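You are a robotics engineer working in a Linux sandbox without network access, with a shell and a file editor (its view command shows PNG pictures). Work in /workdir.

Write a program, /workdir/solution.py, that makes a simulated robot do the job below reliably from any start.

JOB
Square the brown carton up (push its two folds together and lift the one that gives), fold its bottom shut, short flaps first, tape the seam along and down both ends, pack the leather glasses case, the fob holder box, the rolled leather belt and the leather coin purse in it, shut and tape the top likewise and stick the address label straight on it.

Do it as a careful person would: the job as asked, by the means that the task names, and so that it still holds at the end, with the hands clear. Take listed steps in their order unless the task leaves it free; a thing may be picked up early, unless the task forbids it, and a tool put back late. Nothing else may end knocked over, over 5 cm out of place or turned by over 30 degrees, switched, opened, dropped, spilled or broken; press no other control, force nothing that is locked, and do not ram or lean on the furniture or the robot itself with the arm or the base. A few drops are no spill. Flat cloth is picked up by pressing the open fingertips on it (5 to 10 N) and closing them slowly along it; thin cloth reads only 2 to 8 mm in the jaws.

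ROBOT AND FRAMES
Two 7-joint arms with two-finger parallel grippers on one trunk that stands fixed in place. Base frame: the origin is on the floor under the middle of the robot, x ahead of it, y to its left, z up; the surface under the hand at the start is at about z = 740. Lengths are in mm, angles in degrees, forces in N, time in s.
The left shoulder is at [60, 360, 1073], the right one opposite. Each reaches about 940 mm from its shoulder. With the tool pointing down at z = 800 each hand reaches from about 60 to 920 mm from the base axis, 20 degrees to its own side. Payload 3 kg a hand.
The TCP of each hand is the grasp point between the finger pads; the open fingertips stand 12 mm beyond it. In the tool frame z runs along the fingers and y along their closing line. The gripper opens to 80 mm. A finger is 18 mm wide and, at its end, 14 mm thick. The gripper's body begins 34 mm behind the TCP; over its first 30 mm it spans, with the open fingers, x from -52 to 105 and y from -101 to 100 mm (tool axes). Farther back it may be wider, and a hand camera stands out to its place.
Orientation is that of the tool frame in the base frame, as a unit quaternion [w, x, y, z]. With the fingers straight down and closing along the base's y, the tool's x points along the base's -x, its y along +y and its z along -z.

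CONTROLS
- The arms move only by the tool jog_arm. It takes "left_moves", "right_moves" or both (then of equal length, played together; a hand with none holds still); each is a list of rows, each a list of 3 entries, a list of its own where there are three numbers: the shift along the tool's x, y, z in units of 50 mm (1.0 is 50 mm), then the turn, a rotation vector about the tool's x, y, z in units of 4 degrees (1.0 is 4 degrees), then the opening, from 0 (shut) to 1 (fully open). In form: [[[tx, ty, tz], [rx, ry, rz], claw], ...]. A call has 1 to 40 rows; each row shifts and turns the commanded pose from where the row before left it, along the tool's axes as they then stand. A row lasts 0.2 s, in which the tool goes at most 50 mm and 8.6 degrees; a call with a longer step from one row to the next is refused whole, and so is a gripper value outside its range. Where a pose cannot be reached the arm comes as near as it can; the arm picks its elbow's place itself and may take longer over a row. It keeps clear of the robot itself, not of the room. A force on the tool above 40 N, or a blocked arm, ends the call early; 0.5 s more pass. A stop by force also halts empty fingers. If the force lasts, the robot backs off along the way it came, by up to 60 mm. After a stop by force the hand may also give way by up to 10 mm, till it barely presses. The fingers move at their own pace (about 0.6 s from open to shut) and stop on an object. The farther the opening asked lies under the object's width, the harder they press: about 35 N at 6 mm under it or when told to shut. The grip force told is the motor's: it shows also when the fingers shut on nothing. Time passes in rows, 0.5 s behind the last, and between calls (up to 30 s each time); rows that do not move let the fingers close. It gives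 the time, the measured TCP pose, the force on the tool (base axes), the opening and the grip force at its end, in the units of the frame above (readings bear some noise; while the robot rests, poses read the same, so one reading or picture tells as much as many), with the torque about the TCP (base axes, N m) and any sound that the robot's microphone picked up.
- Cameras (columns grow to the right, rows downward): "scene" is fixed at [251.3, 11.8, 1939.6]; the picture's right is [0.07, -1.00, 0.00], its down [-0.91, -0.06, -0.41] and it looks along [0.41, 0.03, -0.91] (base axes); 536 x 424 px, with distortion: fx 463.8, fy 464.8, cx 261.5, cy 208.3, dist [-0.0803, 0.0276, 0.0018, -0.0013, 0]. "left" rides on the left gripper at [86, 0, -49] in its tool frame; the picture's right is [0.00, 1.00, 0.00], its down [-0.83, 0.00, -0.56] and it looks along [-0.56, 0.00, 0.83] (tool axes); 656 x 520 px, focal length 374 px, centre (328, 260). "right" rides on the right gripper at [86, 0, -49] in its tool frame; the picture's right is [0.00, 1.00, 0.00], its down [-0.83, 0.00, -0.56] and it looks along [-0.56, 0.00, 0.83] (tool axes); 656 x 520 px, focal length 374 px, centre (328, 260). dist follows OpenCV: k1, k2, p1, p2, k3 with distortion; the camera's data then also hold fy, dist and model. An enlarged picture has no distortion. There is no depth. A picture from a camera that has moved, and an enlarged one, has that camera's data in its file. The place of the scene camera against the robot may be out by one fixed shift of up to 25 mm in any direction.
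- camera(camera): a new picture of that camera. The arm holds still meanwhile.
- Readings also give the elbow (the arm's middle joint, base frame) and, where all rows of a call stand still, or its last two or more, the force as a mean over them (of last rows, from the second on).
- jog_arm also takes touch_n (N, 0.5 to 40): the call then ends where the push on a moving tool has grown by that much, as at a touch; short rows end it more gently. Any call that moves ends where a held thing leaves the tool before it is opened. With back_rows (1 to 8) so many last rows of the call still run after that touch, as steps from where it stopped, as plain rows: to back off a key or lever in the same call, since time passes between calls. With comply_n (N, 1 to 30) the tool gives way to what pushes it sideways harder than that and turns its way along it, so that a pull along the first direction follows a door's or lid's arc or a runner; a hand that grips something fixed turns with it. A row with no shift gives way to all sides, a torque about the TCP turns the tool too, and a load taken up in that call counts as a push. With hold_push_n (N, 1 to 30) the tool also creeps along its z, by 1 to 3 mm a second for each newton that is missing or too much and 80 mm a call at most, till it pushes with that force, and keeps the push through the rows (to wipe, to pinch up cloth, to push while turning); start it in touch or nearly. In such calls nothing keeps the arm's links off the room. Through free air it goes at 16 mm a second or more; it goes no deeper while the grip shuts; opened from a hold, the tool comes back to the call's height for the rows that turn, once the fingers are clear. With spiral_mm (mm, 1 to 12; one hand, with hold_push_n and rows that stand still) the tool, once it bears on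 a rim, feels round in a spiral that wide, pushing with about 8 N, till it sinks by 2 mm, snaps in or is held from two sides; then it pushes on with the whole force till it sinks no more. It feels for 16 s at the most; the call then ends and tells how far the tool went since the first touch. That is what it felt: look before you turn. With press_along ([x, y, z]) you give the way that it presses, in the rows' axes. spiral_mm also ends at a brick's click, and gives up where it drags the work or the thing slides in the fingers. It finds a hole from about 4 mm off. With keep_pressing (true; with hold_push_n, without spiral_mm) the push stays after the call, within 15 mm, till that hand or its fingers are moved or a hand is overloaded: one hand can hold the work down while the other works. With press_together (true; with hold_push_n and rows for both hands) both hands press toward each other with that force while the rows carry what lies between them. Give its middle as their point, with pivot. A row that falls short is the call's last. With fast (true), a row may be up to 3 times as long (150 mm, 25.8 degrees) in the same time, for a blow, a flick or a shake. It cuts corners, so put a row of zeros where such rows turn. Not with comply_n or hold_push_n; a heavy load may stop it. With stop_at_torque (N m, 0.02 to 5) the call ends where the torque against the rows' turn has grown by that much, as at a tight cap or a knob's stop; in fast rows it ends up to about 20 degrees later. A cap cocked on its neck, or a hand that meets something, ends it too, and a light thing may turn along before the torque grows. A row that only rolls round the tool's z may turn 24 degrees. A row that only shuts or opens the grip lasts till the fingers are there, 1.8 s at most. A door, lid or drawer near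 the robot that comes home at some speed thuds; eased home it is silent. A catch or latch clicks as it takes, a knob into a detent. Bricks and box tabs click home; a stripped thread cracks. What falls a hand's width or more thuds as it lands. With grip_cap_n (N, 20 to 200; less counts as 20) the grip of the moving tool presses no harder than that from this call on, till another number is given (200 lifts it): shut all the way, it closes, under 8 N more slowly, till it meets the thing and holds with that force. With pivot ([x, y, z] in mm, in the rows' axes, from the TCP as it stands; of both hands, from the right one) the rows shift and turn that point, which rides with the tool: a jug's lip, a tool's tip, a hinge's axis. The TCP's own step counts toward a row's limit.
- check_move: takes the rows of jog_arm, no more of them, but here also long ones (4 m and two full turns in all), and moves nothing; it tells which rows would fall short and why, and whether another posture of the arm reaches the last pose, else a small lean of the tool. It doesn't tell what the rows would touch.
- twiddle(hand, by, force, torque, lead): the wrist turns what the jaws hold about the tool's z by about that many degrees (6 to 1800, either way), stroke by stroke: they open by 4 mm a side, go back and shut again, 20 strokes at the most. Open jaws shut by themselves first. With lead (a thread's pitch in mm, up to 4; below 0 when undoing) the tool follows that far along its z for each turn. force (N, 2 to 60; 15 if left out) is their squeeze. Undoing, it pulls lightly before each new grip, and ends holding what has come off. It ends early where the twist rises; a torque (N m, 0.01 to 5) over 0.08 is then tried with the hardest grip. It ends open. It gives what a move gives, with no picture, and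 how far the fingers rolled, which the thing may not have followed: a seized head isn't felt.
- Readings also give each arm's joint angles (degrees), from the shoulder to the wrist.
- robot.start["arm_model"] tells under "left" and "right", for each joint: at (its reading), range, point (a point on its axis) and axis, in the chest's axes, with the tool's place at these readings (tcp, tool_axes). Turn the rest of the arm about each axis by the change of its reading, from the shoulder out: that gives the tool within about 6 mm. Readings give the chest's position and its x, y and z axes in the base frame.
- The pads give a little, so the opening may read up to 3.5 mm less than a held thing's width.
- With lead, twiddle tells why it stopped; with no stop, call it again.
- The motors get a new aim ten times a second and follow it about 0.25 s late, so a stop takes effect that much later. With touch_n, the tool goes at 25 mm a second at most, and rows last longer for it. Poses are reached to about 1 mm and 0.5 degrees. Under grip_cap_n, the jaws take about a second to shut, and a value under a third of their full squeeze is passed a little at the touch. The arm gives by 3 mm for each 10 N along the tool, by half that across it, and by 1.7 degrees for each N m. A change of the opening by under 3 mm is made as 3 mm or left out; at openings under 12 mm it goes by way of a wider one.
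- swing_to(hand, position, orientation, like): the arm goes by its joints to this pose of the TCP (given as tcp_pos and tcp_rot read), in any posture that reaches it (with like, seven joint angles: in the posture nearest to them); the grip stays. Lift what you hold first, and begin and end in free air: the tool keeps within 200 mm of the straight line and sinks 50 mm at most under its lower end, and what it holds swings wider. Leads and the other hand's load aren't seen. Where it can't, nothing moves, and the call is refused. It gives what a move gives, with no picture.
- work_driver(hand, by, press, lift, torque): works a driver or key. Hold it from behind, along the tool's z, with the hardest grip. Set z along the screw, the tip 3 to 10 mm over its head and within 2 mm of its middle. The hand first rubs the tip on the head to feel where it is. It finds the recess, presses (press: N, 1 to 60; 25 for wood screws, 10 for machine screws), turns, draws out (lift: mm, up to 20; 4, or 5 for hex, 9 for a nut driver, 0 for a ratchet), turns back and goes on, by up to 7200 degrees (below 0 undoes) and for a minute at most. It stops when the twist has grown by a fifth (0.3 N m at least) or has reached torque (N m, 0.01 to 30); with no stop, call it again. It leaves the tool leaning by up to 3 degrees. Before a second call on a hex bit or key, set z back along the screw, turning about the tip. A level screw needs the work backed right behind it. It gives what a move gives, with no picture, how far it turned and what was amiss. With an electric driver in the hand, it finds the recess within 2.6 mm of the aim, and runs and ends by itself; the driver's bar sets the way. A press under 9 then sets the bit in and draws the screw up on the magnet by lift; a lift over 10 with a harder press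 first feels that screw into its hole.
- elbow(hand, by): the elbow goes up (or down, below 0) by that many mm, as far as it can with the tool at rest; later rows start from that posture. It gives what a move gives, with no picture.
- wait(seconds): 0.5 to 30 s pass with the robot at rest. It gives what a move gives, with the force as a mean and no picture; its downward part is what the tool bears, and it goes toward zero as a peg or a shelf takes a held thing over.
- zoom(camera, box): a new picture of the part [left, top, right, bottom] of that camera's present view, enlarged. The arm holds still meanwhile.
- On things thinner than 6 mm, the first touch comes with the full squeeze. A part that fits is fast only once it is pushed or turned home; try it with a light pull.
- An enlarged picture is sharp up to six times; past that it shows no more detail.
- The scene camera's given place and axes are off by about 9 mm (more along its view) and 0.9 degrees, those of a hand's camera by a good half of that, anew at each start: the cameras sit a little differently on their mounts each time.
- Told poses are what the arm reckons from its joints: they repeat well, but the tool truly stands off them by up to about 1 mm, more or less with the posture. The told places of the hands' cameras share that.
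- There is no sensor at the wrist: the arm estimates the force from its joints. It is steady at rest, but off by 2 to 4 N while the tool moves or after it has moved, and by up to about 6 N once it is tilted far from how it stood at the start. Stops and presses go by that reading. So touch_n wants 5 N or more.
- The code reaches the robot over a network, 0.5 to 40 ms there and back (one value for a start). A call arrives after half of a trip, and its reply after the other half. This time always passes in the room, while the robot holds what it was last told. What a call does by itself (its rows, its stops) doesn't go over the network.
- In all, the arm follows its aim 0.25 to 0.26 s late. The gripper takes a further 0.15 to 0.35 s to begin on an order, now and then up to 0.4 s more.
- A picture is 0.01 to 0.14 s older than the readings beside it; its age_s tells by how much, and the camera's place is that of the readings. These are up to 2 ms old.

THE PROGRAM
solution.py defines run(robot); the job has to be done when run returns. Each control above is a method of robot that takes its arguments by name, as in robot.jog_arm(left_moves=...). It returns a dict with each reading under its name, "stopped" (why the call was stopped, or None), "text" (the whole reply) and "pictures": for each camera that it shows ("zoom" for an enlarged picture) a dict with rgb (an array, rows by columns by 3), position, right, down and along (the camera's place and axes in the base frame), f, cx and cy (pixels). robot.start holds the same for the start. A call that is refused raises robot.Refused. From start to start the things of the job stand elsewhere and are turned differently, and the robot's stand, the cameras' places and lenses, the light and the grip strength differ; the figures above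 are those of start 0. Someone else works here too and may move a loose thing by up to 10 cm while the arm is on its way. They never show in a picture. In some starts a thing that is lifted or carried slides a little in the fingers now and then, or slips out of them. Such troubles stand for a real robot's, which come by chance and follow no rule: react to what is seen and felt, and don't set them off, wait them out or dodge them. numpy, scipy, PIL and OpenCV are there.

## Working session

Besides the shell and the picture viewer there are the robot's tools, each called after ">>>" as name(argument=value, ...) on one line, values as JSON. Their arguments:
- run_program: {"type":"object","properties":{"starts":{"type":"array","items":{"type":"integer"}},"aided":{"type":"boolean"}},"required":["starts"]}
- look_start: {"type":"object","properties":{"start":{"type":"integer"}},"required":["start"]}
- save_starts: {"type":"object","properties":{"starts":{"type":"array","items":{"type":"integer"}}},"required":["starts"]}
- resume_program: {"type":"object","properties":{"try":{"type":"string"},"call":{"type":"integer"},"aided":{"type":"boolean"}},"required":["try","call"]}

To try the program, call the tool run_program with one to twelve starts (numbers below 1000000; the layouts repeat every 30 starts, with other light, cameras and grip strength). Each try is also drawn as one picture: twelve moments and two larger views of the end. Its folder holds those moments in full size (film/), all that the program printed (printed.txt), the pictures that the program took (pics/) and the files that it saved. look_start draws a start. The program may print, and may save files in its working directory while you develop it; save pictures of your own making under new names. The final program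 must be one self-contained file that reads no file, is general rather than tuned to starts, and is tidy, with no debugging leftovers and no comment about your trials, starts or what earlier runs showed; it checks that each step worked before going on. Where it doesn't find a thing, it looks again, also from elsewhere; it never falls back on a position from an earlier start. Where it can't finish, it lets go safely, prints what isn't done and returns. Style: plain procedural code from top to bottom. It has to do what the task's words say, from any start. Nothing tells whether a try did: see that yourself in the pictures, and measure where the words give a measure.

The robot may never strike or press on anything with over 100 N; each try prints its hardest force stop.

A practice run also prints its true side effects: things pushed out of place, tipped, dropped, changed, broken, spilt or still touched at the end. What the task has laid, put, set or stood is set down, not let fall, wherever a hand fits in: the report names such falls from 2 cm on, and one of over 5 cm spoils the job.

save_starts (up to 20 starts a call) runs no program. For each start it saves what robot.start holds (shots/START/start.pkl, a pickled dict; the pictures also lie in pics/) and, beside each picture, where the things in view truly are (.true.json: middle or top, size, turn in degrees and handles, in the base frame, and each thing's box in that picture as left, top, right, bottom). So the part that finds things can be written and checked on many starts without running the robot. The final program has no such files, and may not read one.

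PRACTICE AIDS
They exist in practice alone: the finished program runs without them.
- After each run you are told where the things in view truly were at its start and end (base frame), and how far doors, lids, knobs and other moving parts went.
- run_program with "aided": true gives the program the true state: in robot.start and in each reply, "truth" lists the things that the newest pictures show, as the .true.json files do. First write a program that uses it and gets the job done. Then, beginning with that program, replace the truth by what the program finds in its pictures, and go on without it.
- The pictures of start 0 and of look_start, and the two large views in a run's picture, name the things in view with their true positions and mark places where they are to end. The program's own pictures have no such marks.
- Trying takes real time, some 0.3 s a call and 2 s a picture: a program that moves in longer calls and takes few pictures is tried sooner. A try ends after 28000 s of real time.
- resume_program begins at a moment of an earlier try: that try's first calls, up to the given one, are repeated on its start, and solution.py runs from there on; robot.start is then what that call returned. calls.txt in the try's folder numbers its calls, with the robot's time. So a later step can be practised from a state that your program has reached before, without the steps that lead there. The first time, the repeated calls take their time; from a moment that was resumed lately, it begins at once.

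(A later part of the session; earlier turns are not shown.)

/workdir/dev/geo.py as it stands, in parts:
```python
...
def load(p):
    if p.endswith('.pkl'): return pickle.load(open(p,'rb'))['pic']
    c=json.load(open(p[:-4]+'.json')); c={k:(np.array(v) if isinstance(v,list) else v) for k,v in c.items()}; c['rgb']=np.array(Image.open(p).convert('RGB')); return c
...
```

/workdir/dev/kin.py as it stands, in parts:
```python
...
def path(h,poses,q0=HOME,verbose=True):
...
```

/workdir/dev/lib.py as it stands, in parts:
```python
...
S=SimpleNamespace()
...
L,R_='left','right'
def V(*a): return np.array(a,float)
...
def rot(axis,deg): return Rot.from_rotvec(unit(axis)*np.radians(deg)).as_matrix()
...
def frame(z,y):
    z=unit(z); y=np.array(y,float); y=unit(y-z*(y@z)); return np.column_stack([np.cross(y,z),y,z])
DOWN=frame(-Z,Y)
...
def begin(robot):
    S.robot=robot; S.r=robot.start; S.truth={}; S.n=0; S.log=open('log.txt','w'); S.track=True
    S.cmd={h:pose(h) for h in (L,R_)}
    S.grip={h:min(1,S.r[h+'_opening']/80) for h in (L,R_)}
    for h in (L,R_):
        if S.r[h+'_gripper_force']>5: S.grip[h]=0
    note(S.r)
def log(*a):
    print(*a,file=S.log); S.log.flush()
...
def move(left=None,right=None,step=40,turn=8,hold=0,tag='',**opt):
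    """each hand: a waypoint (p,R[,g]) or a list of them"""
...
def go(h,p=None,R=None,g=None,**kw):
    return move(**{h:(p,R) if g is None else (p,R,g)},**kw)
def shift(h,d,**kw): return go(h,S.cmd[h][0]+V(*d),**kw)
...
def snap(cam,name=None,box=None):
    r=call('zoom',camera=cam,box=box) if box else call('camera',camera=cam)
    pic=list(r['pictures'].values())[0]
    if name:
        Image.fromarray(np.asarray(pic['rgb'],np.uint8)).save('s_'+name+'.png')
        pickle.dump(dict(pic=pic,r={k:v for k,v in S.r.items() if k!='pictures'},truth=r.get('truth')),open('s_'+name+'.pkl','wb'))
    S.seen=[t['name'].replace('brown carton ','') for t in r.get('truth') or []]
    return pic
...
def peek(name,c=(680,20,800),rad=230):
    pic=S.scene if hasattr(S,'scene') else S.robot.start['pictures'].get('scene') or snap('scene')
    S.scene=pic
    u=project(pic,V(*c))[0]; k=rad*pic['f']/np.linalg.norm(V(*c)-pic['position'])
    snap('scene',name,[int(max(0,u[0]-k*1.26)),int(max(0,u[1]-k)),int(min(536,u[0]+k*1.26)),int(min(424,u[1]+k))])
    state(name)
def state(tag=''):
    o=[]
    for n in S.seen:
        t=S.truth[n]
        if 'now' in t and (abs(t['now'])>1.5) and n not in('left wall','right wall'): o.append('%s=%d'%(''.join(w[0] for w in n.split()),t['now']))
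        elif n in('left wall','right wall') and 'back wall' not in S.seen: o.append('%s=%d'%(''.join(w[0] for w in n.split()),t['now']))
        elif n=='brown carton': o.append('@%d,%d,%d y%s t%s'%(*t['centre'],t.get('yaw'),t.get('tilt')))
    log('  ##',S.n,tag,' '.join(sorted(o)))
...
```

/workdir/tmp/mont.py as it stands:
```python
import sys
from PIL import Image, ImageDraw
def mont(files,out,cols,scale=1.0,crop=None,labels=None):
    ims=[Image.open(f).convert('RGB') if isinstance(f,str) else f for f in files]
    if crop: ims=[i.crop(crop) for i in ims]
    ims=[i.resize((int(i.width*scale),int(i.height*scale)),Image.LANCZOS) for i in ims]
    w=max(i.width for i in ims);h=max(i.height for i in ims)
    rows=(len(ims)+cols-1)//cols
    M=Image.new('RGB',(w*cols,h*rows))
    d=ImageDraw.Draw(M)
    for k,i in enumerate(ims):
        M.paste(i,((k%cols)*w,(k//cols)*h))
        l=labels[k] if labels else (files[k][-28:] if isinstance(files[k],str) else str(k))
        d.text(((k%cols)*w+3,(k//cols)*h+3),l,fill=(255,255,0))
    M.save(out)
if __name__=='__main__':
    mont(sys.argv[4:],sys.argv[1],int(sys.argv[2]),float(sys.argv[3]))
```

```bash
cd /workdir; ls; ls dev runs tmp | head -100; cat dev/lib.py
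```

```text
__pycache__
dev
pics
runs
shots
solution.py
start0
tmp
dev:
b.sh
e1.py
geo.py
kin.py
lib.py
show.py

runs:
003_start27
004_start27
005_start27
006_start27
007_start27
008_start27
009_start27
010_start27
011_start27
012_start27
013_start27
014_start27
015_start27
016_start27

tmp:
k1.py
m.png
m1.png
m2.png
mont.py
import numpy as np, time, pickle
from types import SimpleNamespace
from scipy.spatial.transform import Rotation as Rot
from PIL import Image
np.set_printoptions(precision=1,suppress=True,linewidth=160)
S=SimpleNamespace()
X,Y,Z=np.eye(3)
L,R_='left','right'
def V(*a): return np.array(a,float)
def unit(v):
    v=np.array(v,float); return v/np.linalg.norm(v)
def rot(axis,deg): return Rot.from_rotvec(unit(axis)*np.radians(deg)).as_matrix()
def rotvec(R): return np.degrees(Rot.from_matrix(R).as_rotvec())
def frame(z,y):
    z=unit(z); y=np.array(y,float); y=unit(y-z*(y@z)); return np.column_stack([np.cross(y,z),y,z])
DOWN=frame(-Z,Y)
def pose(h):
    q=S.r[h+'_tcp_rot']
    return V(*S.r[h+'_tcp_pos']),Rot.from_quat([q[1],q[2],q[3],q[0]]).as_matrix()
def force(h): return V(*S.r[h+'_wrist_force'])
def begin(robot):
    S.robot=robot; S.r=robot.start; S.truth={}; S.n=0; S.log=open('log.txt','w'); S.track=True
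    S.cmd={h:pose(h) for h in (L,R_)}
    S.grip={h:min(1,S.r[h+'_opening']/80) for h in (L,R_)}
    for h in (L,R_):
        if S.r[h+'_gripper_force']>5: S.grip[h]=0
    note(S.r)
def log(*a):
    print(*a,file=S.log); S.log.flush()
def note(r):
    for t in r.get('truth') or []: S.truth[t['name'].replace('brown carton ','')]=t
def call(name,**kw):
    r=getattr(S.robot,name)(**kw); S.n+=1
    if 'left_tcp_pos' in r: S.r=r
    note(r)
    return r
def rows_to(p0,R0,p1,R1,g0,g1,n):
    rv=rotvec(R0.T@R1); out=[]
    for i in range(n):
        Ri=R0@Rot.from_rotvec(np.radians(rv)*i/n).as_matrix()
        out.append([list(Ri.T@(p1-p0)/n/50),list(rv/n/4),float(g1)])
    return out
def move(left=None,right=None,step=40,turn=8,hold=0,tag='',**opt):
    """each hand: a waypoint (p,R[,g]) or a list of them"""
    ways={h:(w if isinstance(w,list) else [w]) for h,w in ((L,left),(R_,right)) if w is not None}
    cur={h:(*S.cmd[h],S.grip[h]) for h in ways}; rows={h:[] for h in ways}
    for k in range(max(map(len,ways.values()))):
        nxt={}
        for h,w in ways.items():
            e=w[min(k,len(w)-1)]
            nxt[h]=(cur[h][0] if e[0] is None else V(*e[0]),cur[h][1] if e[1] is None else e[1],e[2] if len(e)>2 else cur[h][2])
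        n=int(max(1,*[np.ceil(max(np.linalg.norm(nxt[h][0]-cur[h][0])/step,np.linalg.norm(rotvec(cur[h][1].T@nxt[h][1]))/turn)-1e-6) for h in ways]))
        for h in ways: rows[h]+=rows_to(*cur[h][:2],*nxt[h][:2],cur[h][2],nxt[h][2],n)
        cur=nxt
    for h in ways: rows[h]+=[[[0,0,0],[0,0,0],float(cur[h][2])]]*hold
    N=len(next(iter(rows.values()))); ok=True
    for i in range(0,N,40):
        r=call('jog_arm',**{h+'_moves':rows[h][i:i+40] for h in ways},**opt)
        odd=[l[:150] for l in r['text'].split('\n') if not l.startswith(('t:','left_','right_','chest','left joints','right joints','stopped in','stops so'))]
        if r['stopped'] or 'out of reach' in r['text']: ok=False; break
    for h in ways:
        S.grip[h]=cur[h][2]
        S.cmd[h]=cur[h][:2] if ok and S.track and not ({'comply_n','hold_push_n'}&set(opt)) else pose(h)
        p,R=pose(h)
        e=p-cur[h][0]; ea=np.linalg.norm(rotvec(R@cur[h][1].T))
        if tag or not ok or np.linalg.norm(e)>20: log('%d %s %s (%.0f %.0f %.0f) e(%.0f %.0f %.0f|%.0f) F(%.0f %.0f %.0f) o%.0f'%(S.n,tag,h[0],*p,*e,ea,*force(h),r[h+'_opening']))
    if r['stopped'] or odd: log('    !',(r['stopped'] or '')[:110],odd)
    return ok
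def go(h,p=None,R=None,g=None,**kw):
    return move(**{h:(p,R) if g is None else (p,R,g)},**kw)
def shift(h,d,**kw): return go(h,S.cmd[h][0]+V(*d),**kw)
def grip(h,g,**kw): return go(h,None,None,g,**kw)
CAMR=Rot.from_matrix(np.column_stack([[0,1,0],[-.8272,0,-.562],[-.562,0,.8272]])).as_matrix()
def view(cam,target,up):
    a=unit(V(*target)-cam); d=-V(*up); d=unit(d-a*(d@a))
    R=np.column_stack([np.cross(d,a),d,a])@CAMR.T
    return V(*cam)-R@V(86,0,-49),R
def snap(cam,name=None,box=None):
    r=call('zoom',camera=cam,box=box) if box else call('camera',camera=cam)
    pic=list(r['pictures'].values())[0]
    if name:
        Image.fromarray(np.asarray(pic['rgb'],np.uint8)).save('s_'+name+'.png')
        pickle.dump(dict(pic=pic,r={k:v for k,v in S.r.items() if k!='pictures'},truth=r.get('truth')),open('s_'+name+'.pkl','wb'))
    S.seen=[t['name'].replace('brown carton ','') for t in r.get('truth') or []]
    return pic
def project(pic,P):
    d=np.atleast_2d(P)-pic['position']; z=d@pic['along']
    return np.column_stack([pic['cx']+pic['f']*(d@pic['right'])/z,pic['cy']+pic['f']*(d@pic['down'])/z])
def peek(name,c=(680,20,800),rad=230):
    pic=S.scene if hasattr(S,'scene') else S.robot.start['pictures'].get('scene') or snap('scene')
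    S.scene=pic
    u=project(pic,V(*c))[0]; k=rad*pic['f']/np.linalg.norm(V(*c)-pic['position'])
    snap('scene',name,[int(max(0,u[0]-k*1.26)),int(max(0,u[1]-k)),int(min(536,u[0]+k*1.26)),int(min(424,u[1]+k))])
    state(name)
def state(tag=''):
    o=[]
    for n in S.seen:
        t=S.truth[n]
        if 'now' in t and (abs(t['now'])>1.5) and n not in('left wall','right wall'): o.append('%s=%d'%(''.join(w[0] for w in n.split()),t['now']))
        elif n in('left wall','right wall') and 'back wall' not in S.seen: o.append('%s=%d'%(''.join(w[0] for w in n.split()),t['now']))
        elif n=='brown carton': o.append('@%d,%d,%d y%s t%s'%(*t['centre'],t.get('yaw'),t.get('tilt')))
    log('  ##',S.n,tag,' '.join(sorted(o)))
def zoomat(h,P,name,w):
    pic=snap(h); u=np.clip(project(pic,P)[0],[w+1,w+1],[655-w,519-w]); return snap(h,name,[int(u[0]-w),int(u[1]-w*.79),int(u[0]+w),int(u[1]+w*.79)])
```

```bash
cd /workdir; cat dev/e1.py; cat dev/b.sh; cat dev/show.py; cat dev/kin.py; cat dev/geo.py
```

```text
def tip_pose(side,p,tilt):
    R=rot(X,-side*tilt)@rot(Z,-side*90)@DOWN
    return V(*p)-R@V(-9,0,12.5),R
def run(robot):
    begin(robot)
    peek('0')
    x=650
    def both(al,Ay,d=1,t=8):
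        r=np.radians(al)
        return tip_pose(1,(x,Ay-d,740.5+18*np.sin(np.radians(t))),t),tip_pose(-1,(x,Ay-200-140*np.cos(r)+d,744.1+140*np.sin(r)-2),8)
    l,r=both(30,141); move(left=l,right=r,step=5)
    l,r=both(40,205); move(left=l,right=r,step=5); state('40')
    move(left=(S.cmd[L][0]+[0,6,15],None),step=3); state('off')
    shift(L,[0,0,150]); go(L,[500,400,1000]); state()
    def to(als):
        move(right=[both(a,236)[1] for a in als],step=6); state(str(als[-1]))
    to([40]); to([50,60,70]); to([80,90]); to([95,100]); to([105,110]); peek('1')
    to([100,90]); to([80]); to([70]); to([60]); to([50]); to([40]); peek('2')
#!/bin/bash
# build: lib + given files -> solution.py
cd /workdir; cat dev/lib.py "$@" > solution.py; python3 -m py_compile solution.py
#!/usr/bin/env python3
"""show.py [-r run] [-c cols] [-s scale] names... : log + montage of the last run"""
import sys,glob,os,argparse
sys.path.insert(0,'/workdir/tmp'); from mont import mont
a=argparse.ArgumentParser(); a.add_argument('-r'); a.add_argument('-c',type=int,default=3); a.add_argument('-s',type=float,default=.7); a.add_argument('-q',action='store_true'); a.add_argument('-t',type=int,default=60); a.add_argument('n',nargs='*'); a=a.parse_args()
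d=sorted(glob.glob('/workdir/runs/%s*'%(a.r or '')),key=lambda p:int(os.path.basename(p).split('_')[0]))[-1]
print(d)
if not a.q and os.path.exists(d+'/log.txt'): print(''.join(open(d+'/log.txt').readlines()[-a.t:]))
fs=[f for n in a.n for f in sorted(glob.glob(d+'/s_'+n+'.png'))] if a.n else sorted(glob.glob(d+'/s_*.png'))
if fs: mont(fs,'/workdir/tmp/m.png',a.c,a.s,labels=[os.path.basename(f)[2:-4] for f in fs])
import numpy as np, pickle
from scipy.spatial.transform import Rotation as Rot
from scipy.optimize import least_squares
_s=pickle.load(open('/workdir/shots/0/start.pkl','rb')); AM=_s['arm_model']; CH=np.array([0,0,1072.9])
def _rod(a,t):
    K=np.array([[0,-a[2],a[1]],[a[2],0,-a[0]],[-a[1],a[0],0]]); return np.eye(3)+np.sin(t)*K+(1-np.cos(t))*K@K
def fk(h,q,full=False):
    m=AM[h]; R=np.eye(3); t=np.zeros(3); pts=[]; axs=[]
    for i in range(7):
        a=np.array(m['axis'][i]); a=a/np.linalg.norm(a); p=np.array(m['point'][i])
        pts.append(R@p+t+CH); axs.append(R@a)
        Ri=_rod(a,np.radians(q[i]-m['at'][i])); t=R@(p-Ri@p)+t; R=R@Ri
    P=R@np.array(m['tcp'])+t+CH; T=R@np.array(m['tool_axes']).T
    return (P,T,np.array(pts),np.array(axs)) if full else (P,T)
LO=np.array([r[0] for r in AM['right']['range']]); HI=np.array([r[1] for r in AM['right']['range']])
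HOME=np.array([15,-5,5,126,0,59,20.])
def ik(h,p,R,q0=HOME,it=60,w0=.03):
    q=np.array(q0,float); mid=(LO+HI)/2
    for k in range(it):
        P,T,pts,axs=fk(h,q,True)
        e=np.r_[(p-P)/300,Rot.from_matrix(R@T.T).as_rotvec()]
        J=np.vstack([np.cross(axs,P-pts).T/300,axs.T])
        u=(q-mid)/((HI-LO)/2); g=-np.sign(u)*np.abs(u)**7
        Ji=J.T@np.linalg.inv(J@J.T+2e-3*np.eye(6))
        N=np.eye(7)-np.linalg.pinv(J)@J
        d=Ji@e+(N@g)*(w0*10 if k<it-8 else 0)
        d*=min(1,.3/max(1e-9,np.abs(d).max()))
        q=np.clip(q+np.degrees(d),LO,HI)
    P,T=fk(h,q)
    return q,np.linalg.norm(p-P)+5*np.degrees(np.linalg.norm(Rot.from_matrix(R@T.T).as_rotvec()))
def margin(q):
    m=np.minimum(q-LO,HI-q); m[3]=min(HI[3]-q[3],q[3]-27); return m.min()
def path(h,poses,q0=HOME,verbose=True):
    q=np.array(q0,float); p0,R0=fk(h,q); out=[]
    for p,R in poses:
        p=np.array(p,float); rv=Rot.from_matrix(R0.T@R).as_rotvec(); n=int(max(1,np.linalg.norm(p-p0)/50,np.linalg.norm(rv)/.2)); worst=0; mm=99
        for i in range(1,n+1):
            q,e=ik(h,p0+(p-p0)*i/n,R0@Rot.from_rotvec(rv*i/n).as_matrix(),q,it=14); worst=max(worst,e); mm=min(mm,margin(q))
        p0,R0=p,R; out.append((q,worst,mm))
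        if verbose:
            pts=fk(h,q,True)[2]
            print(h[0],np.round(p).astype(int),'q',np.round(q).astype(int),'err %.0f marg %.0f'%(worst,mm),'elb',np.round(pts[3]).astype(int),'wr',np.round(pts[5]).astype(int))
    return out
import numpy as np, json, pickle, cv2
from PIL import Image
def load(p):
    if p.endswith('.pkl'): return pickle.load(open(p,'rb'))['pic']
    c=json.load(open(p[:-4]+'.json')); c={k:(np.array(v) if isinstance(v,list) else v) for k,v in c.items()}; c['rgb']=np.array(Image.open(p).convert('RGB')); return c
def ray(c,u,v):
    d=c['along']+(u-c['cx'])/c['f']*c['right']+(v-c['cy'])/c['f']*c['down']; return d/np.linalg.norm(d)
def atz(c,u,v,z):
    d=ray(c,u,v); return c['position']+d*(z-c['position'][2])/d[2]
def proj(c,P):
    d=np.atleast_2d(P)-c['position']; z=d@c['along']
    return np.column_stack([c['cx']+c['f']*(d@c['right'])/z,c['cy']+c['f']*(d@c['down'])/z])
def tri(obs):
    A=np.zeros((3,3));b=np.zeros(3)
    for c,u,v in obs:
        d=ray(c,u,v);M=np.eye(3)-np.outer(d,d);A+=M;b+=M@c['position']
    return np.linalg.solve(A,b)
```

View /workdir/start0/pics/000_scene.png

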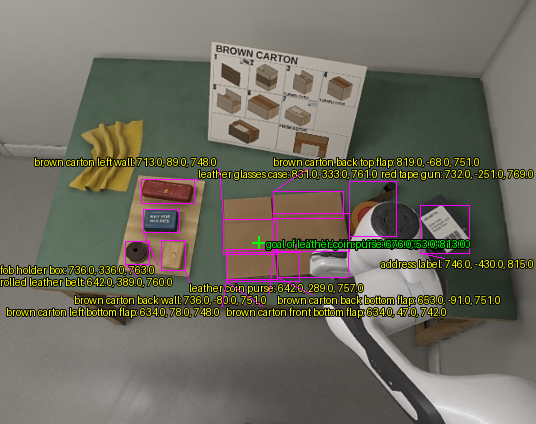

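```bash
cd /workdir; ls runs/004_start27 runs/004_start27/pics runs/016_start27; cat runs/016_start27/log.txt; cat runs/014_start27/log.txt; cat runs/014_start27/calls.txt | cut -c1-150 | head -50; python3 -c "
import json
for t in json.load(open('shots/27/pics/'+sorted(__import__('os').listdir('shots/27/pics'))[0].split('.')[0].replace('left','scene')+'.true.json')): print(t)
" 2>&1 | head -40
```

```text
runs/004_start27:
calls.txt
film
film.png
pics
printed.txt
solution.py

runs/004_start27/pics:
000_left.json
000_left.png
000_right.json
000_right.png
000_scene.json
000_scene.png
002_right.json
002_right.png
003_zoom.json
003_zoom.png
004_zoom.json
004_zoom.png
005_zoom.json
005_zoom.png
006_zoom.json
006_zoom.png
007_zoom.json
007_zoom.png
010_right.json
010_right.png
012_right.json
012_right.png
014_right.json
014_right.png
015_zoom.json
015_zoom.png

runs/016_start27:
calls.txt
film
film.png
log.txt
pics
printed.txt
s_0.pkl
s_0.png
s_1.pkl
s_1.png
s_2.pkl
s_2.png
solution.py
  ## 2 0 @664,41,742 y-90.0 t0 bw=150
  ## 4 40 @664,103,742 y-90.0 t0 bw=139
  ## 5 off @663,109,747 y-90.0 t3 bw=138
  ## 7  @656,128,742 y-89.0 t0 bw=146
  ## 8 40 @656,129,742 y-89.0 t0 bw=146
  ## 9 70 @656,129,742 y-89.0 t0 bw=146
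  ## 10 90 @656,129,742 y-89.0 t0 bw=146
  ## 11 100 @656,129,742 y-89.0 t0 bw=146
  ## 12 110 @656,129,742 y-89.0 t0 bw=146
  ## 13 1 @656,129,742 y-89.0 t0 bw=146
  ## 14 90 @656,129,742 y-89.0 t0 bw=146
  ## 15 80 @656,129,742 y-89.0 t0 bw=146
  ## 16 70 @656,129,742 y-89.0 t0 bw=146
  ## 17 60 @656,129,742 y-89.0 t0 bw=146
  ## 18 50 @656,129,742 y-89.0 t0 bw=146
  ## 19 40 @656,129,742 y-89.0 t0 bw=146
  ## 20 2 @656,129,742 y-89.0 t0 bw=146
  ## 3 0 @665,91,742 y-91.0 t0 bw=178
6 sq l (651 201 753) e(1 7 -0|1) F(1 14 0) o0
6 sq r (651 -159 760) e(1 -8 -0|1) F(2 -13 2) o0
7 a12 l (651 196 753) e(1 5 -0|0) F(3 10 1) o0
7 a12 r (650 -161 784) e(0 -5 -0|0) F(4 -9 -0) o0
  ## 7  @664,86,742 y-90.0 t0 bw=169
8 a30 l (649 150 753) e(-1 2 -1|0) F(2 6 -0) o0
8 a30 r (650 -193 825) e(-0 -2 -0|0) F(2 -5 1) o0
  ## 8  @663,39,742 y-90.0 t0 bw=150
9 a50 l (650 98 753) e(-0 1 -1|0) F(2 5 -1) o0
9 a50 r (650 -213 863) e(-0 -0 1|0) F(3 -1 1) o0
  ## 9  @663,-14,742 y-90.0 t0 bw=129
10 a70 l (650 74 754) e(0 1 4|0) F(0 3 8) o0
10 a70 r (650 -196 888) e(-0 1 1|0) F(2 -1 -0) o0
  ## 10  @664,-39,745 y-90.0 t1 bw=107
11 a78 l (650 75 755) e(0 1 5|0) F(-2 4 11) o0
11 a78 r (650 -177 893) e(-0 1 1|0) F(2 -3 1) o0
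  ## 11  @664,-39,746 y-90.0 t2 bw=99
  ## 12 1 @664,-39,746 y-90.0 t2 bw=99
  ## 13  @660,-38,747 y-88.0 t3 bw=140
  ## 14  @660,-38,747 y-88.0 t3 bw=140
  ## 17 2 @657,-18,742 y-83.0 t0 bw=146
1 2.9 s jog_arm
2 4.0 s jog_arm
3 5.3 s jog_arm
4 6.1 s jog_arm
5 7.6 s jog_arm
6 8.7 s jog_arm
7 11.6 s jog_arm
8 11.6 s zoom
9 12.8 s jog_arm
10 12.8 s camera
11 12.8 s zoom
12 14.5 s jog_arm
13 15.6 s jog_arm
14 17.5 s jog_arm
15 20.0 s jog_arm
16 22.9 s jog_arm
17 25.7 s jog_arm
18 28.6 s jog_arm
19 29.9 s jog_arm
20 29.9 s zoom
21 33.0 s jog_arm
22 36.5 s wait
23 38.4 s jog_arm
24 39.5 s jog_arm
25 39.5 s zoom
time_s
things
```

```bash
cd /workdir; python3 - <<'E'
import sys; sys.path.insert(0,'tmp')
from mont import mont
mont(['runs/004_start27/pics/%s.png'%n for n in ['003_zoom','004_zoom','005_zoom','006_zoom','007_zoom','002_right']],'tmp/m.png',3,.8)
import json
for t in json.load(open('shots/27/pics/000_scene.true.json'))['things']: print(t)
E
```

```text
{'name': 'brown carton', 'centre': [730.0, 90.0, 742.0], 'size': [200.0, 96.0, 4.0], 'yaw': -90.0, 'tilt': 0, 'foot_top_z': [740.0, 743.0]}
{'name': 'leather glasses case', 'centre': [825.0, 335.0, 761.0], 'size': [145.0, 52.0, 30.0], 'yaw': -93.0, 'tilt': 0, 'foot_top_z': [746.0, 776.0], 'box': [115, 145, 174, 172]}
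{'name': 'brown carton inside', 'top': [688.0, 90.0, 813.0], 'size': [188.0, 128.0], 'yaw': -90.0}
{'name': 'fob holder box', 'centre': [730.0, 335.0, 763.0], 'size': [88.0, 55.0, 34.0], 'yaw': -86.0, 'tilt': 0, 'foot_top_z': [746.0, 780.0], 'box': [119, 182, 158, 207]}
{'name': 'rolled leather belt', 'centre': [635.0, 385.0, 760.0], 'size': [58.0, 58.0, 28.0], 'yaw': 120.0, 'tilt': 0, 'foot_top_z': [746.0, 774.0], 'box': [101, 219, 127, 243]}
{'name': 'leather coin purse', 'centre': [638.0, 285.0, 757.0], 'size': [78.0, 54.0, 22.0], 'yaw': -2.0, 'tilt': 0, 'foot_top_z': [746.0, 768.0], 'box': [141, 217, 168, 250]}
{'name': 'address label', 'centre': [774.0, -405.0, 815.0], 'size': [76.0, 114.0, 0.0], 'yaw': -90.0, 'tilt': 0, 'foot_top_z': [814.0, 816.0], 'box': [425, 177, 457, 226]}
{'name': 'brown carton right bottom flap', 'centre': [651.0, -80.0, 744.0], 'handles': [[623.0, -57.0, 743.0]], 'moves': 'turns', 'axis': [0.0, 1.0, -0.03], 'pivot': [686.0, -80.0, 744.0], 'now': -0.0, 'shut_open': [90.0, 0.0]}
{'name': 'brown carton back bottom flap', 'centre': [647.0, -50.0, 751.0], 'handles': [[619.0, -82.0, 751.0]], 'moves': 'turns', 'axis': [0.0, -1.0, 0.0], 'pivot': [682.0, -50.0, 751.0], 'now': 0.0, 'shut_open': [90.0, 0.0], 'box': [249, 225, 329, 259]}
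{'name': 'red tape gun', 'centre': [740.0, -249.0, 769.0], 'size': [307.0, 125.0, 58.0], 'yaw': 0.0, 'tilt': 0, 'foot_top_z': [740.0, 798.0], 'handles': [[646.0, -267.0, 769.0]], 'box': [346, 151, 403, 237]}
{'name': 'brown carton back wall', 'centre': [731.0, -50.0, 751.0], 'moves': 'turns', 'axis': [-1.0, 0.0, 0.0], 'pivot': [731.0, -150.0, 749.0], 'now': 178.0, 'shut_open': [90.0, 0.0], 'box': [249, 187, 333, 233]}
{'name': 'brown carton back top flap', 'centre': [814.0, -50.0, 751.0], 'handles': [[842.0, -50.0, 751.0]], 'moves': 'turns', 'axis': [0.0, 1.0, 0.0], 'pivot': [779.0, -50.0, 751.0], 'now': 0.0, 'shut_open': [90.0, 0.0], 'box': [255, 161, 333, 194]}
{'name': 'brown carton left bottom flap', 'centre': [651.0, 120.0, 748.0], 'handles': [[623.0, 98.0, 749.0]], 'moves': 'turns', 'axis': [0.0, -1.0, 0.03], 'pivot': [686.0, 120.0, 748.0], 'now': 0.0, 'shut_open': [90.0, 0.0], 'box': [193, 219, 249, 252]}
{'name': 'brown carton front bottom flap', 'centre': [647.0, 90.0, 742.0], 'handles': [[619.0, 123.0, 742.0]], 'moves': 'turns', 'axis': [0.0, 1.0, 0.0], 'pivot': [682.0, 90.0, 742.0], 'now': 0.0, 'shut_open': [90.0, 0.0], 'box': [193, 226, 269, 256]}
{'name': 'label feeder', 'centre': [800.0, -405.0, 777.0], 'size': [120.0, 118.0, 75.0], 'yaw': -90.0, 'tilt': 0, 'foot_top_z': [740.0, 815.0], 'box': [407, 166, 465, 217]}
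{'name': 'order board', 'centre': [730.0, 335.0, 743.0], 'size': [200.0, 290.0, 6.0], 'yaw': -90.0, 'tilt': 0, 'foot_top_z': [740.0, 746.0], 'box': [94, 138, 187, 257]}
```

View /workdir/tmp/m.png

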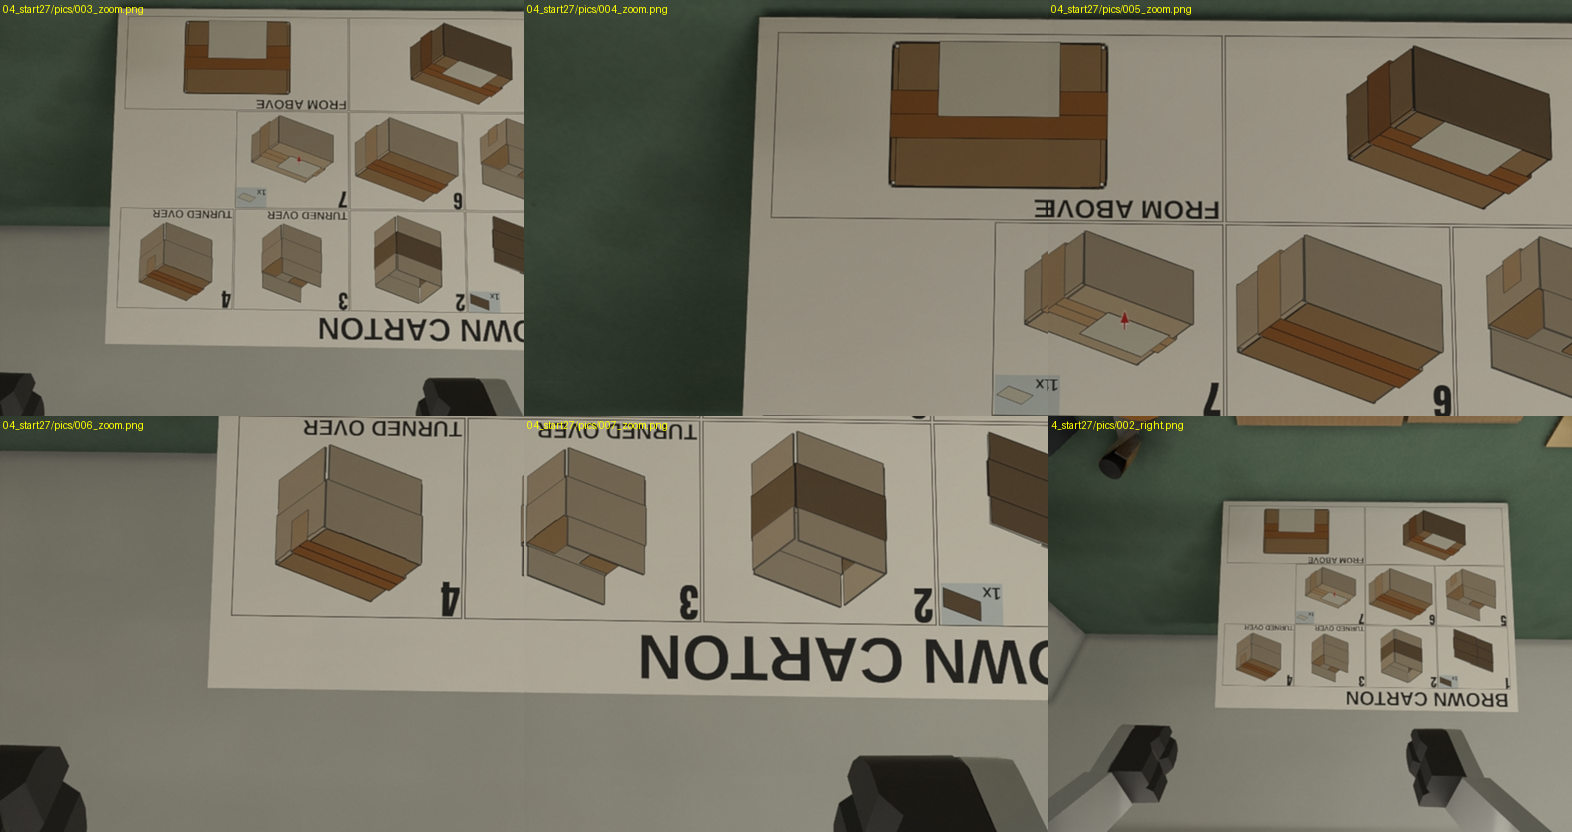

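```bash
cd /workdir; cat > dev/e2.py <<'E'
def run(robot):
    begin(robot)
    S.grip={L:0,R_:0}
    peek('0')
    t=S.truth['brown carton']; c=V(*t['centre']); yaw=t['yaw']
    ey=rot(Z,yaw)@-X; ex=np.cross(ey,Z)
    B=c-ey*100; B[2]=743.5
    # pin
    Rp=frame(rot(ey,-35)@-Z,ey)
    log(Rp[:,2])
    Rp=Rp@rot(Z,180) if False else Rp
    tip=c-ex*106+ey*10; tip[2]=743.5
    P=lambda d:(tip+Z*d-Rp@V(9,0,12.5)*1,Rp)
    move(left=[(S.cmd[L][0]+Z*120,None),((420,150,1000),Rp),(P(40)[0]-ex*50,Rp),P(12)],tag='pre')
    go(L,*P(-15),touch_n=6,tag='touch'); shift(L,[0,0,-4],tag='pin')
    def at(al,r=120,off=0):
        a=np.radians(al); d=-ey*np.cos(a)+Z*np.sin(a); n=-ey*np.sin(a)-Z*np.cos(a)
        tilt=25
        R=rot(ex,tilt)@rot(Z,yaw+180)@DOWN
        return B+d*r+n*(3.5+off+9)+ex*10-R@V(0,0,5),R
    log(at(90)[1][:,2])
    p,R=at(50,150,15)
    move(right=[(S.cmd[R_][0]+Z*60,None),(p+[0,-70,60],R),(p+[0,-70,-40],R)],tag='r')
    peek('1')
    def to(als,r=120):
        move(right=[at(a,r) for a in als],step=8,tag='a%d'%als[-1],hold=2); snap('scene'); state()
    to([50,60,70],135); to([80,90]); to([100,110]); peek('2')
    to([100,90,80,70]); to([60,50],135); 
    to([60,70,80,90,100,110,120,130]); to([140,150]); peek('3'); to([140,130,120,110,100,90]);to([80,70]); to([60,50],135); peek('4')
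E
dev/b.sh dev/e2.py; python3 -c "
exec(open('dev/lib.py').read())
print(rot(Y,-35)@-Z, (rot(X,25)@rot(Z,90)@DOWN))"
```

```text
[ 0.6  0.  -0.8] [[-0.  -1.   0. ]
 [-0.9  0.   0.4]
 [-0.4  0.  -0.9]]
```

>>> resume_program(try="014_start27", call=25, aided=true)

```text
start 27: the program ran to its end; ended at 82 s after 30 calls; force stops 0; side effects: carton front bottom is still touched; picture: runs/017_start27/film.png
truly, at the start (base frame, mm): brown carton middle [730.0, 90.0, 742.0], turned -90.0 degrees; leather glasses case middle [825.0, 335.0, 761.0], turned -93.0 degrees; brown carton inside top [688.0, 90.0, 813.0], turned -90.0 degrees; fob holder box middle [730.0, 335.0, 763.0], turned -86.0 degrees; rolled leather belt middle [635.0, 385.0, 760.0], turned 120.0 degrees; leather coin purse middle [638.0, 285.0, 757.0], turned -2.0 degrees; address label middle [774.0, -405.0, 815.0], turned -90.0 degrees; brown carton right bottom flap middle [651.0, -80.0, 744.0], turned to -0.0 degrees (shut 90.0, open 0.0); brown carton back bottom flap middle [647.0, -50.0, 751.0], turned to 0.0 degrees (shut 90.0, open 0.0); red tape gun middle [740.0, -249.0, 769.0], turned 0.0 degrees; brown carton back wall middle [731.0, -50.0, 751.0], turned to 178.0 degrees (shut 90.0, open 0.0); brown carton back top flap middle [814.0, -50.0, 751.0], turned to 0.0 degrees (shut 90.0, open 0.0); brown carton left bottom flap middle [651.0, 120.0, 748.0], turned to 0.0 degrees (shut 90.0, open 0.0); brown carton front bottom flap middle [647.0, 90.0, 742.0], turned to 0.0 degrees (shut 90.0, open 0.0); label feeder middle [800.0, -405.0, 777.0], turned -90.0 degrees; order board middle [730.0, 335.0, 743.0], turned -90.0 degrees
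truly, at the end (base frame, mm): brown carton middle [663.0, 0.0, 742.0], turned -78.0 degrees; leather glasses case middle [825.0, 335.0, 761.0], turned -93.0 degrees; brown carton inside top [621.0, -9.0, 814.0], turned -78.0 degrees; fob holder box middle [730.0, 335.0, 763.0], turned -86.0 degrees; rolled leather belt middle [635.0, 385.0, 760.0], turned 120.0 degrees; leather coin purse middle [638.0, 285.0, 757.0], turned -2.0 degrees; address label middle [774.0, -405.0, 815.0], turned -90.0 degrees; brown carton front bottom flap middle [581.0, -18.0, 742.0], turned to 0.4 degrees (shut 90.0, open 0.0); brown carton left bottom flap middle [576.0, 21.0, 777.0], turned to -1.1 degrees (shut 90.0, open 0.0); brown carton right wall middle [697.0, -160.0, 774.0], turned to 26.9 degrees (shut 90.0, open 0.0); brown carton back wall middle [689.0, -122.0, 809.0], turned to 153.1 degrees (shut 90.0, open 0.0); brown carton right bottom flap middle [619.0, -177.0, 773.0], turned to -0.0 degrees (shut 90.0, open 0.0); red tape gun middle [740.0, -250.0, 769.0], turned 0.0 degrees; brown carton back bottom flap middle [607.0, -140.0, 809.0], turned to 0.0 degrees (shut 90.0, open 0.0); brown carton left wall middle [654.0, 37.0, 777.0], turned to 26.9 degrees (shut 90.0, open 0.0); brown carton right top flap middle [775.0, -143.0, 775.0], turned to 1.6 degrees (shut 90.0, open 0.0)
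truly, parts that move: brown carton right bottom flap turns from 90 (shut) to 0 (open) degrees: -0 at the start, -0 to -0 on the way, -0 at the end; brown carton back bottom flap turns from 90 (shut) to 0 (open) degrees: 0 at the start, 0 to 0 on the way, 0 at the end; brown carton back wall turns from 90 (shut) to 0 (open) degrees: 178 at the start, 99.5 to 178 on the way, 153.1 at the end; brown carton back top flap turns from 90 (shut) to 0 (open) degrees: 0 at the start, -0.9 to 0 on the way, -0.9 at the end; brown carton left bottom flap turns from 90 (shut) to 0 (open) degrees: 0 at the start, -3.6 to 0.6 on the way, -1.1 at the end; brown carton front bottom flap turns from 90 (shut) to 0 (open) degrees: 0 at the start, 0 to 1.3 on the way, 0.4 at the end; brown carton left wall turns from 90 (shut) to 0 (open) degrees: 80.4 at the start, 25.1 to 80.5 on the way, 26.9 at the end; brown carton right wall turns from 90 (shut) to 0 (open) degrees: 80.4 at the start, 25.1 to 80.5 on the way, 26.9 at the end
```

```bash
cd /workdir; python3 dev/show.py -c 3 -s .7
```

```text
/workdir/runs/017_start27
  ## 2 0 @657,-18,742 y-83.0 t0 bw=146
[ 0.6  0.1 -0.8]
3 pre l (549 -21 770) e(-2 0 -1|0) F(2 1 -0) o0
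4 touch l (550 -21 758) e(-1 -0 14|0) F(1 0 1) o0
    ! stopped in row 1 (left hand): the force on the tool changed by as much as was asked; the commanded pose now li []
5 pin l (550 -21 758) e(0 -0 4|0) F(0 2 9) o0
[-0.1  0.4 -0.9]
6 r r (693 -305 806) e(-1 -0 1|1) F(1 1 3) o0
  ## 7 1 @663,-14,743 y-84.0 t1 bw=149
8 a70 r (686 -176 871) e(0 0 0|0) F(2 -2 -2) o0
  ## 9  @663,-14,743 y-84.0 t1 bw=149
10 a90 r (681 -130 868) e(0 0 -0|0) F(3 -2 -1) o0
  ## 11  @663,-14,743 y-84.0 t1 bw=149
12 a110 r (676 -88 865) e(0 1 -0|0) F(3 -0 0) o0
  ## 13  @663,-14,743 y-84.0 t1 bw=149
  ## 14 2 @663,-14,743 y-84.0 t1 bw=149
15 a70 r (686 -170 857) e(1 1 0|0) F(2 0 -0) o0
  ## 16  @663,-14,743 y-84.0 t1 bw=149
17 a50 r (692 -214 844) e(0 -0 0|0) F(2 1 1) o0
  ## 18  @663,-14,743 y-84.0 t1 bw=149
19 a130 r (672 -51 847) e(1 0 -1|0) F(2 0 -1) o0
  ## 20  @663,-14,743 y-84.0 t1 bw=149
21 a150 r (671 -23 823) e(4 -2 4|1) F(6 -4 5) o0
  ## 22  @663,1,742 y-78.0 t1 bw=154 lbf=-3
  ## 23 3 @663,1,742 y-78.0 t1 bw=154 lbf=-3
24 a90 r (682 -130 868) e(1 0 -0|0) F(4 1 2) o0
  ## 25  @663,0,742 y-78.0 t0 bw=153 rtf=1
26 a70 r (686 -170 856) e(1 0 -0|0) F(2 0 0) o0
  ## 27  @663,0,742 y-78.0 t0 bw=153 rtf=1
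28 a50 r (691 -214 844) e(0 0 0|0) F(3 1 -1) o0
  ## 29  @663,0,742 y-78.0 t0 bw=153 rtf=1
  ## 30 4 @663,0,742 y-78.0 t0 bw=153 rtf=1
```

View /workdir/tmp/m.png

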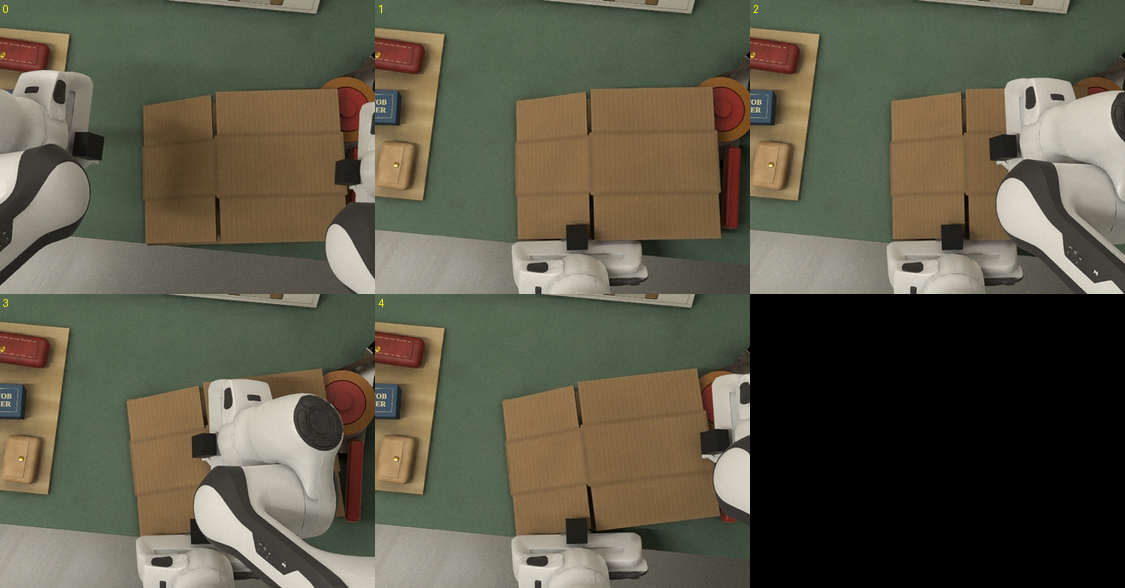

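```bash
cd /workdir; head -32 runs/017_start27/calls.txt | tail -8; cat > dev/e2.py <<'E'
def run(robot):
    begin(robot)
    S.grip={L:0,R_:0}
    peek('0')
    t=S.truth['brown carton']; c=V(*t['centre']); yaw=t['yaw']
    ey=rot(Z,yaw)@-X; ex=np.cross(ey,Z)
    B=c-ey*100; B[2]=743.5
    def at(al,off=0):
        a=np.radians(al); d=-ey*np.cos(a)+Z*np.sin(a); n=-ey*np.sin(a)-Z*np.cos(a)
        R=rot(ex,25)@rot(Z,yaw+180)@DOWN
        if al<=65: e=B+d*140-ey*(3+off)+R[:,2]*12
        else: e=B+d*128+n*(3.5+off)
        return e-R@V(-9,0,12.5)-ex*15,R
    p,R=at(31,15)
    move(right=[(S.cmd[R_][0]+Z*60,None),(p+[0,-30,60],R),(p,R)],tag='r')
    def to(als):
        move(right=[at(a) for a in als],step=8,tag='a%d'%als[-1],hold=2); snap('scene'); state()
    to([31,40,50]); to([60,70]); to([80,90]); to([100,110]); peek('2')
    to([100,90,80,70]); to([60,50]); to([40])
    to([50,60,70,80,90,100,110,120,130]); to([140,150]); peek('3'); to([140,130,120,110,100,90]);to([80,70]); to([60,50]); peek('4')
E
dev/b.sh dev/e2.py
```

```text
25 39.5 s zoom
26 39.6 s camera
27 39.6 s zoom
28 45.3 s jog_arm
29 46.7 s jog_arm
30 47.4 s jog_arm
31 49.5 s jog_arm
32 49.5 s zoom
```

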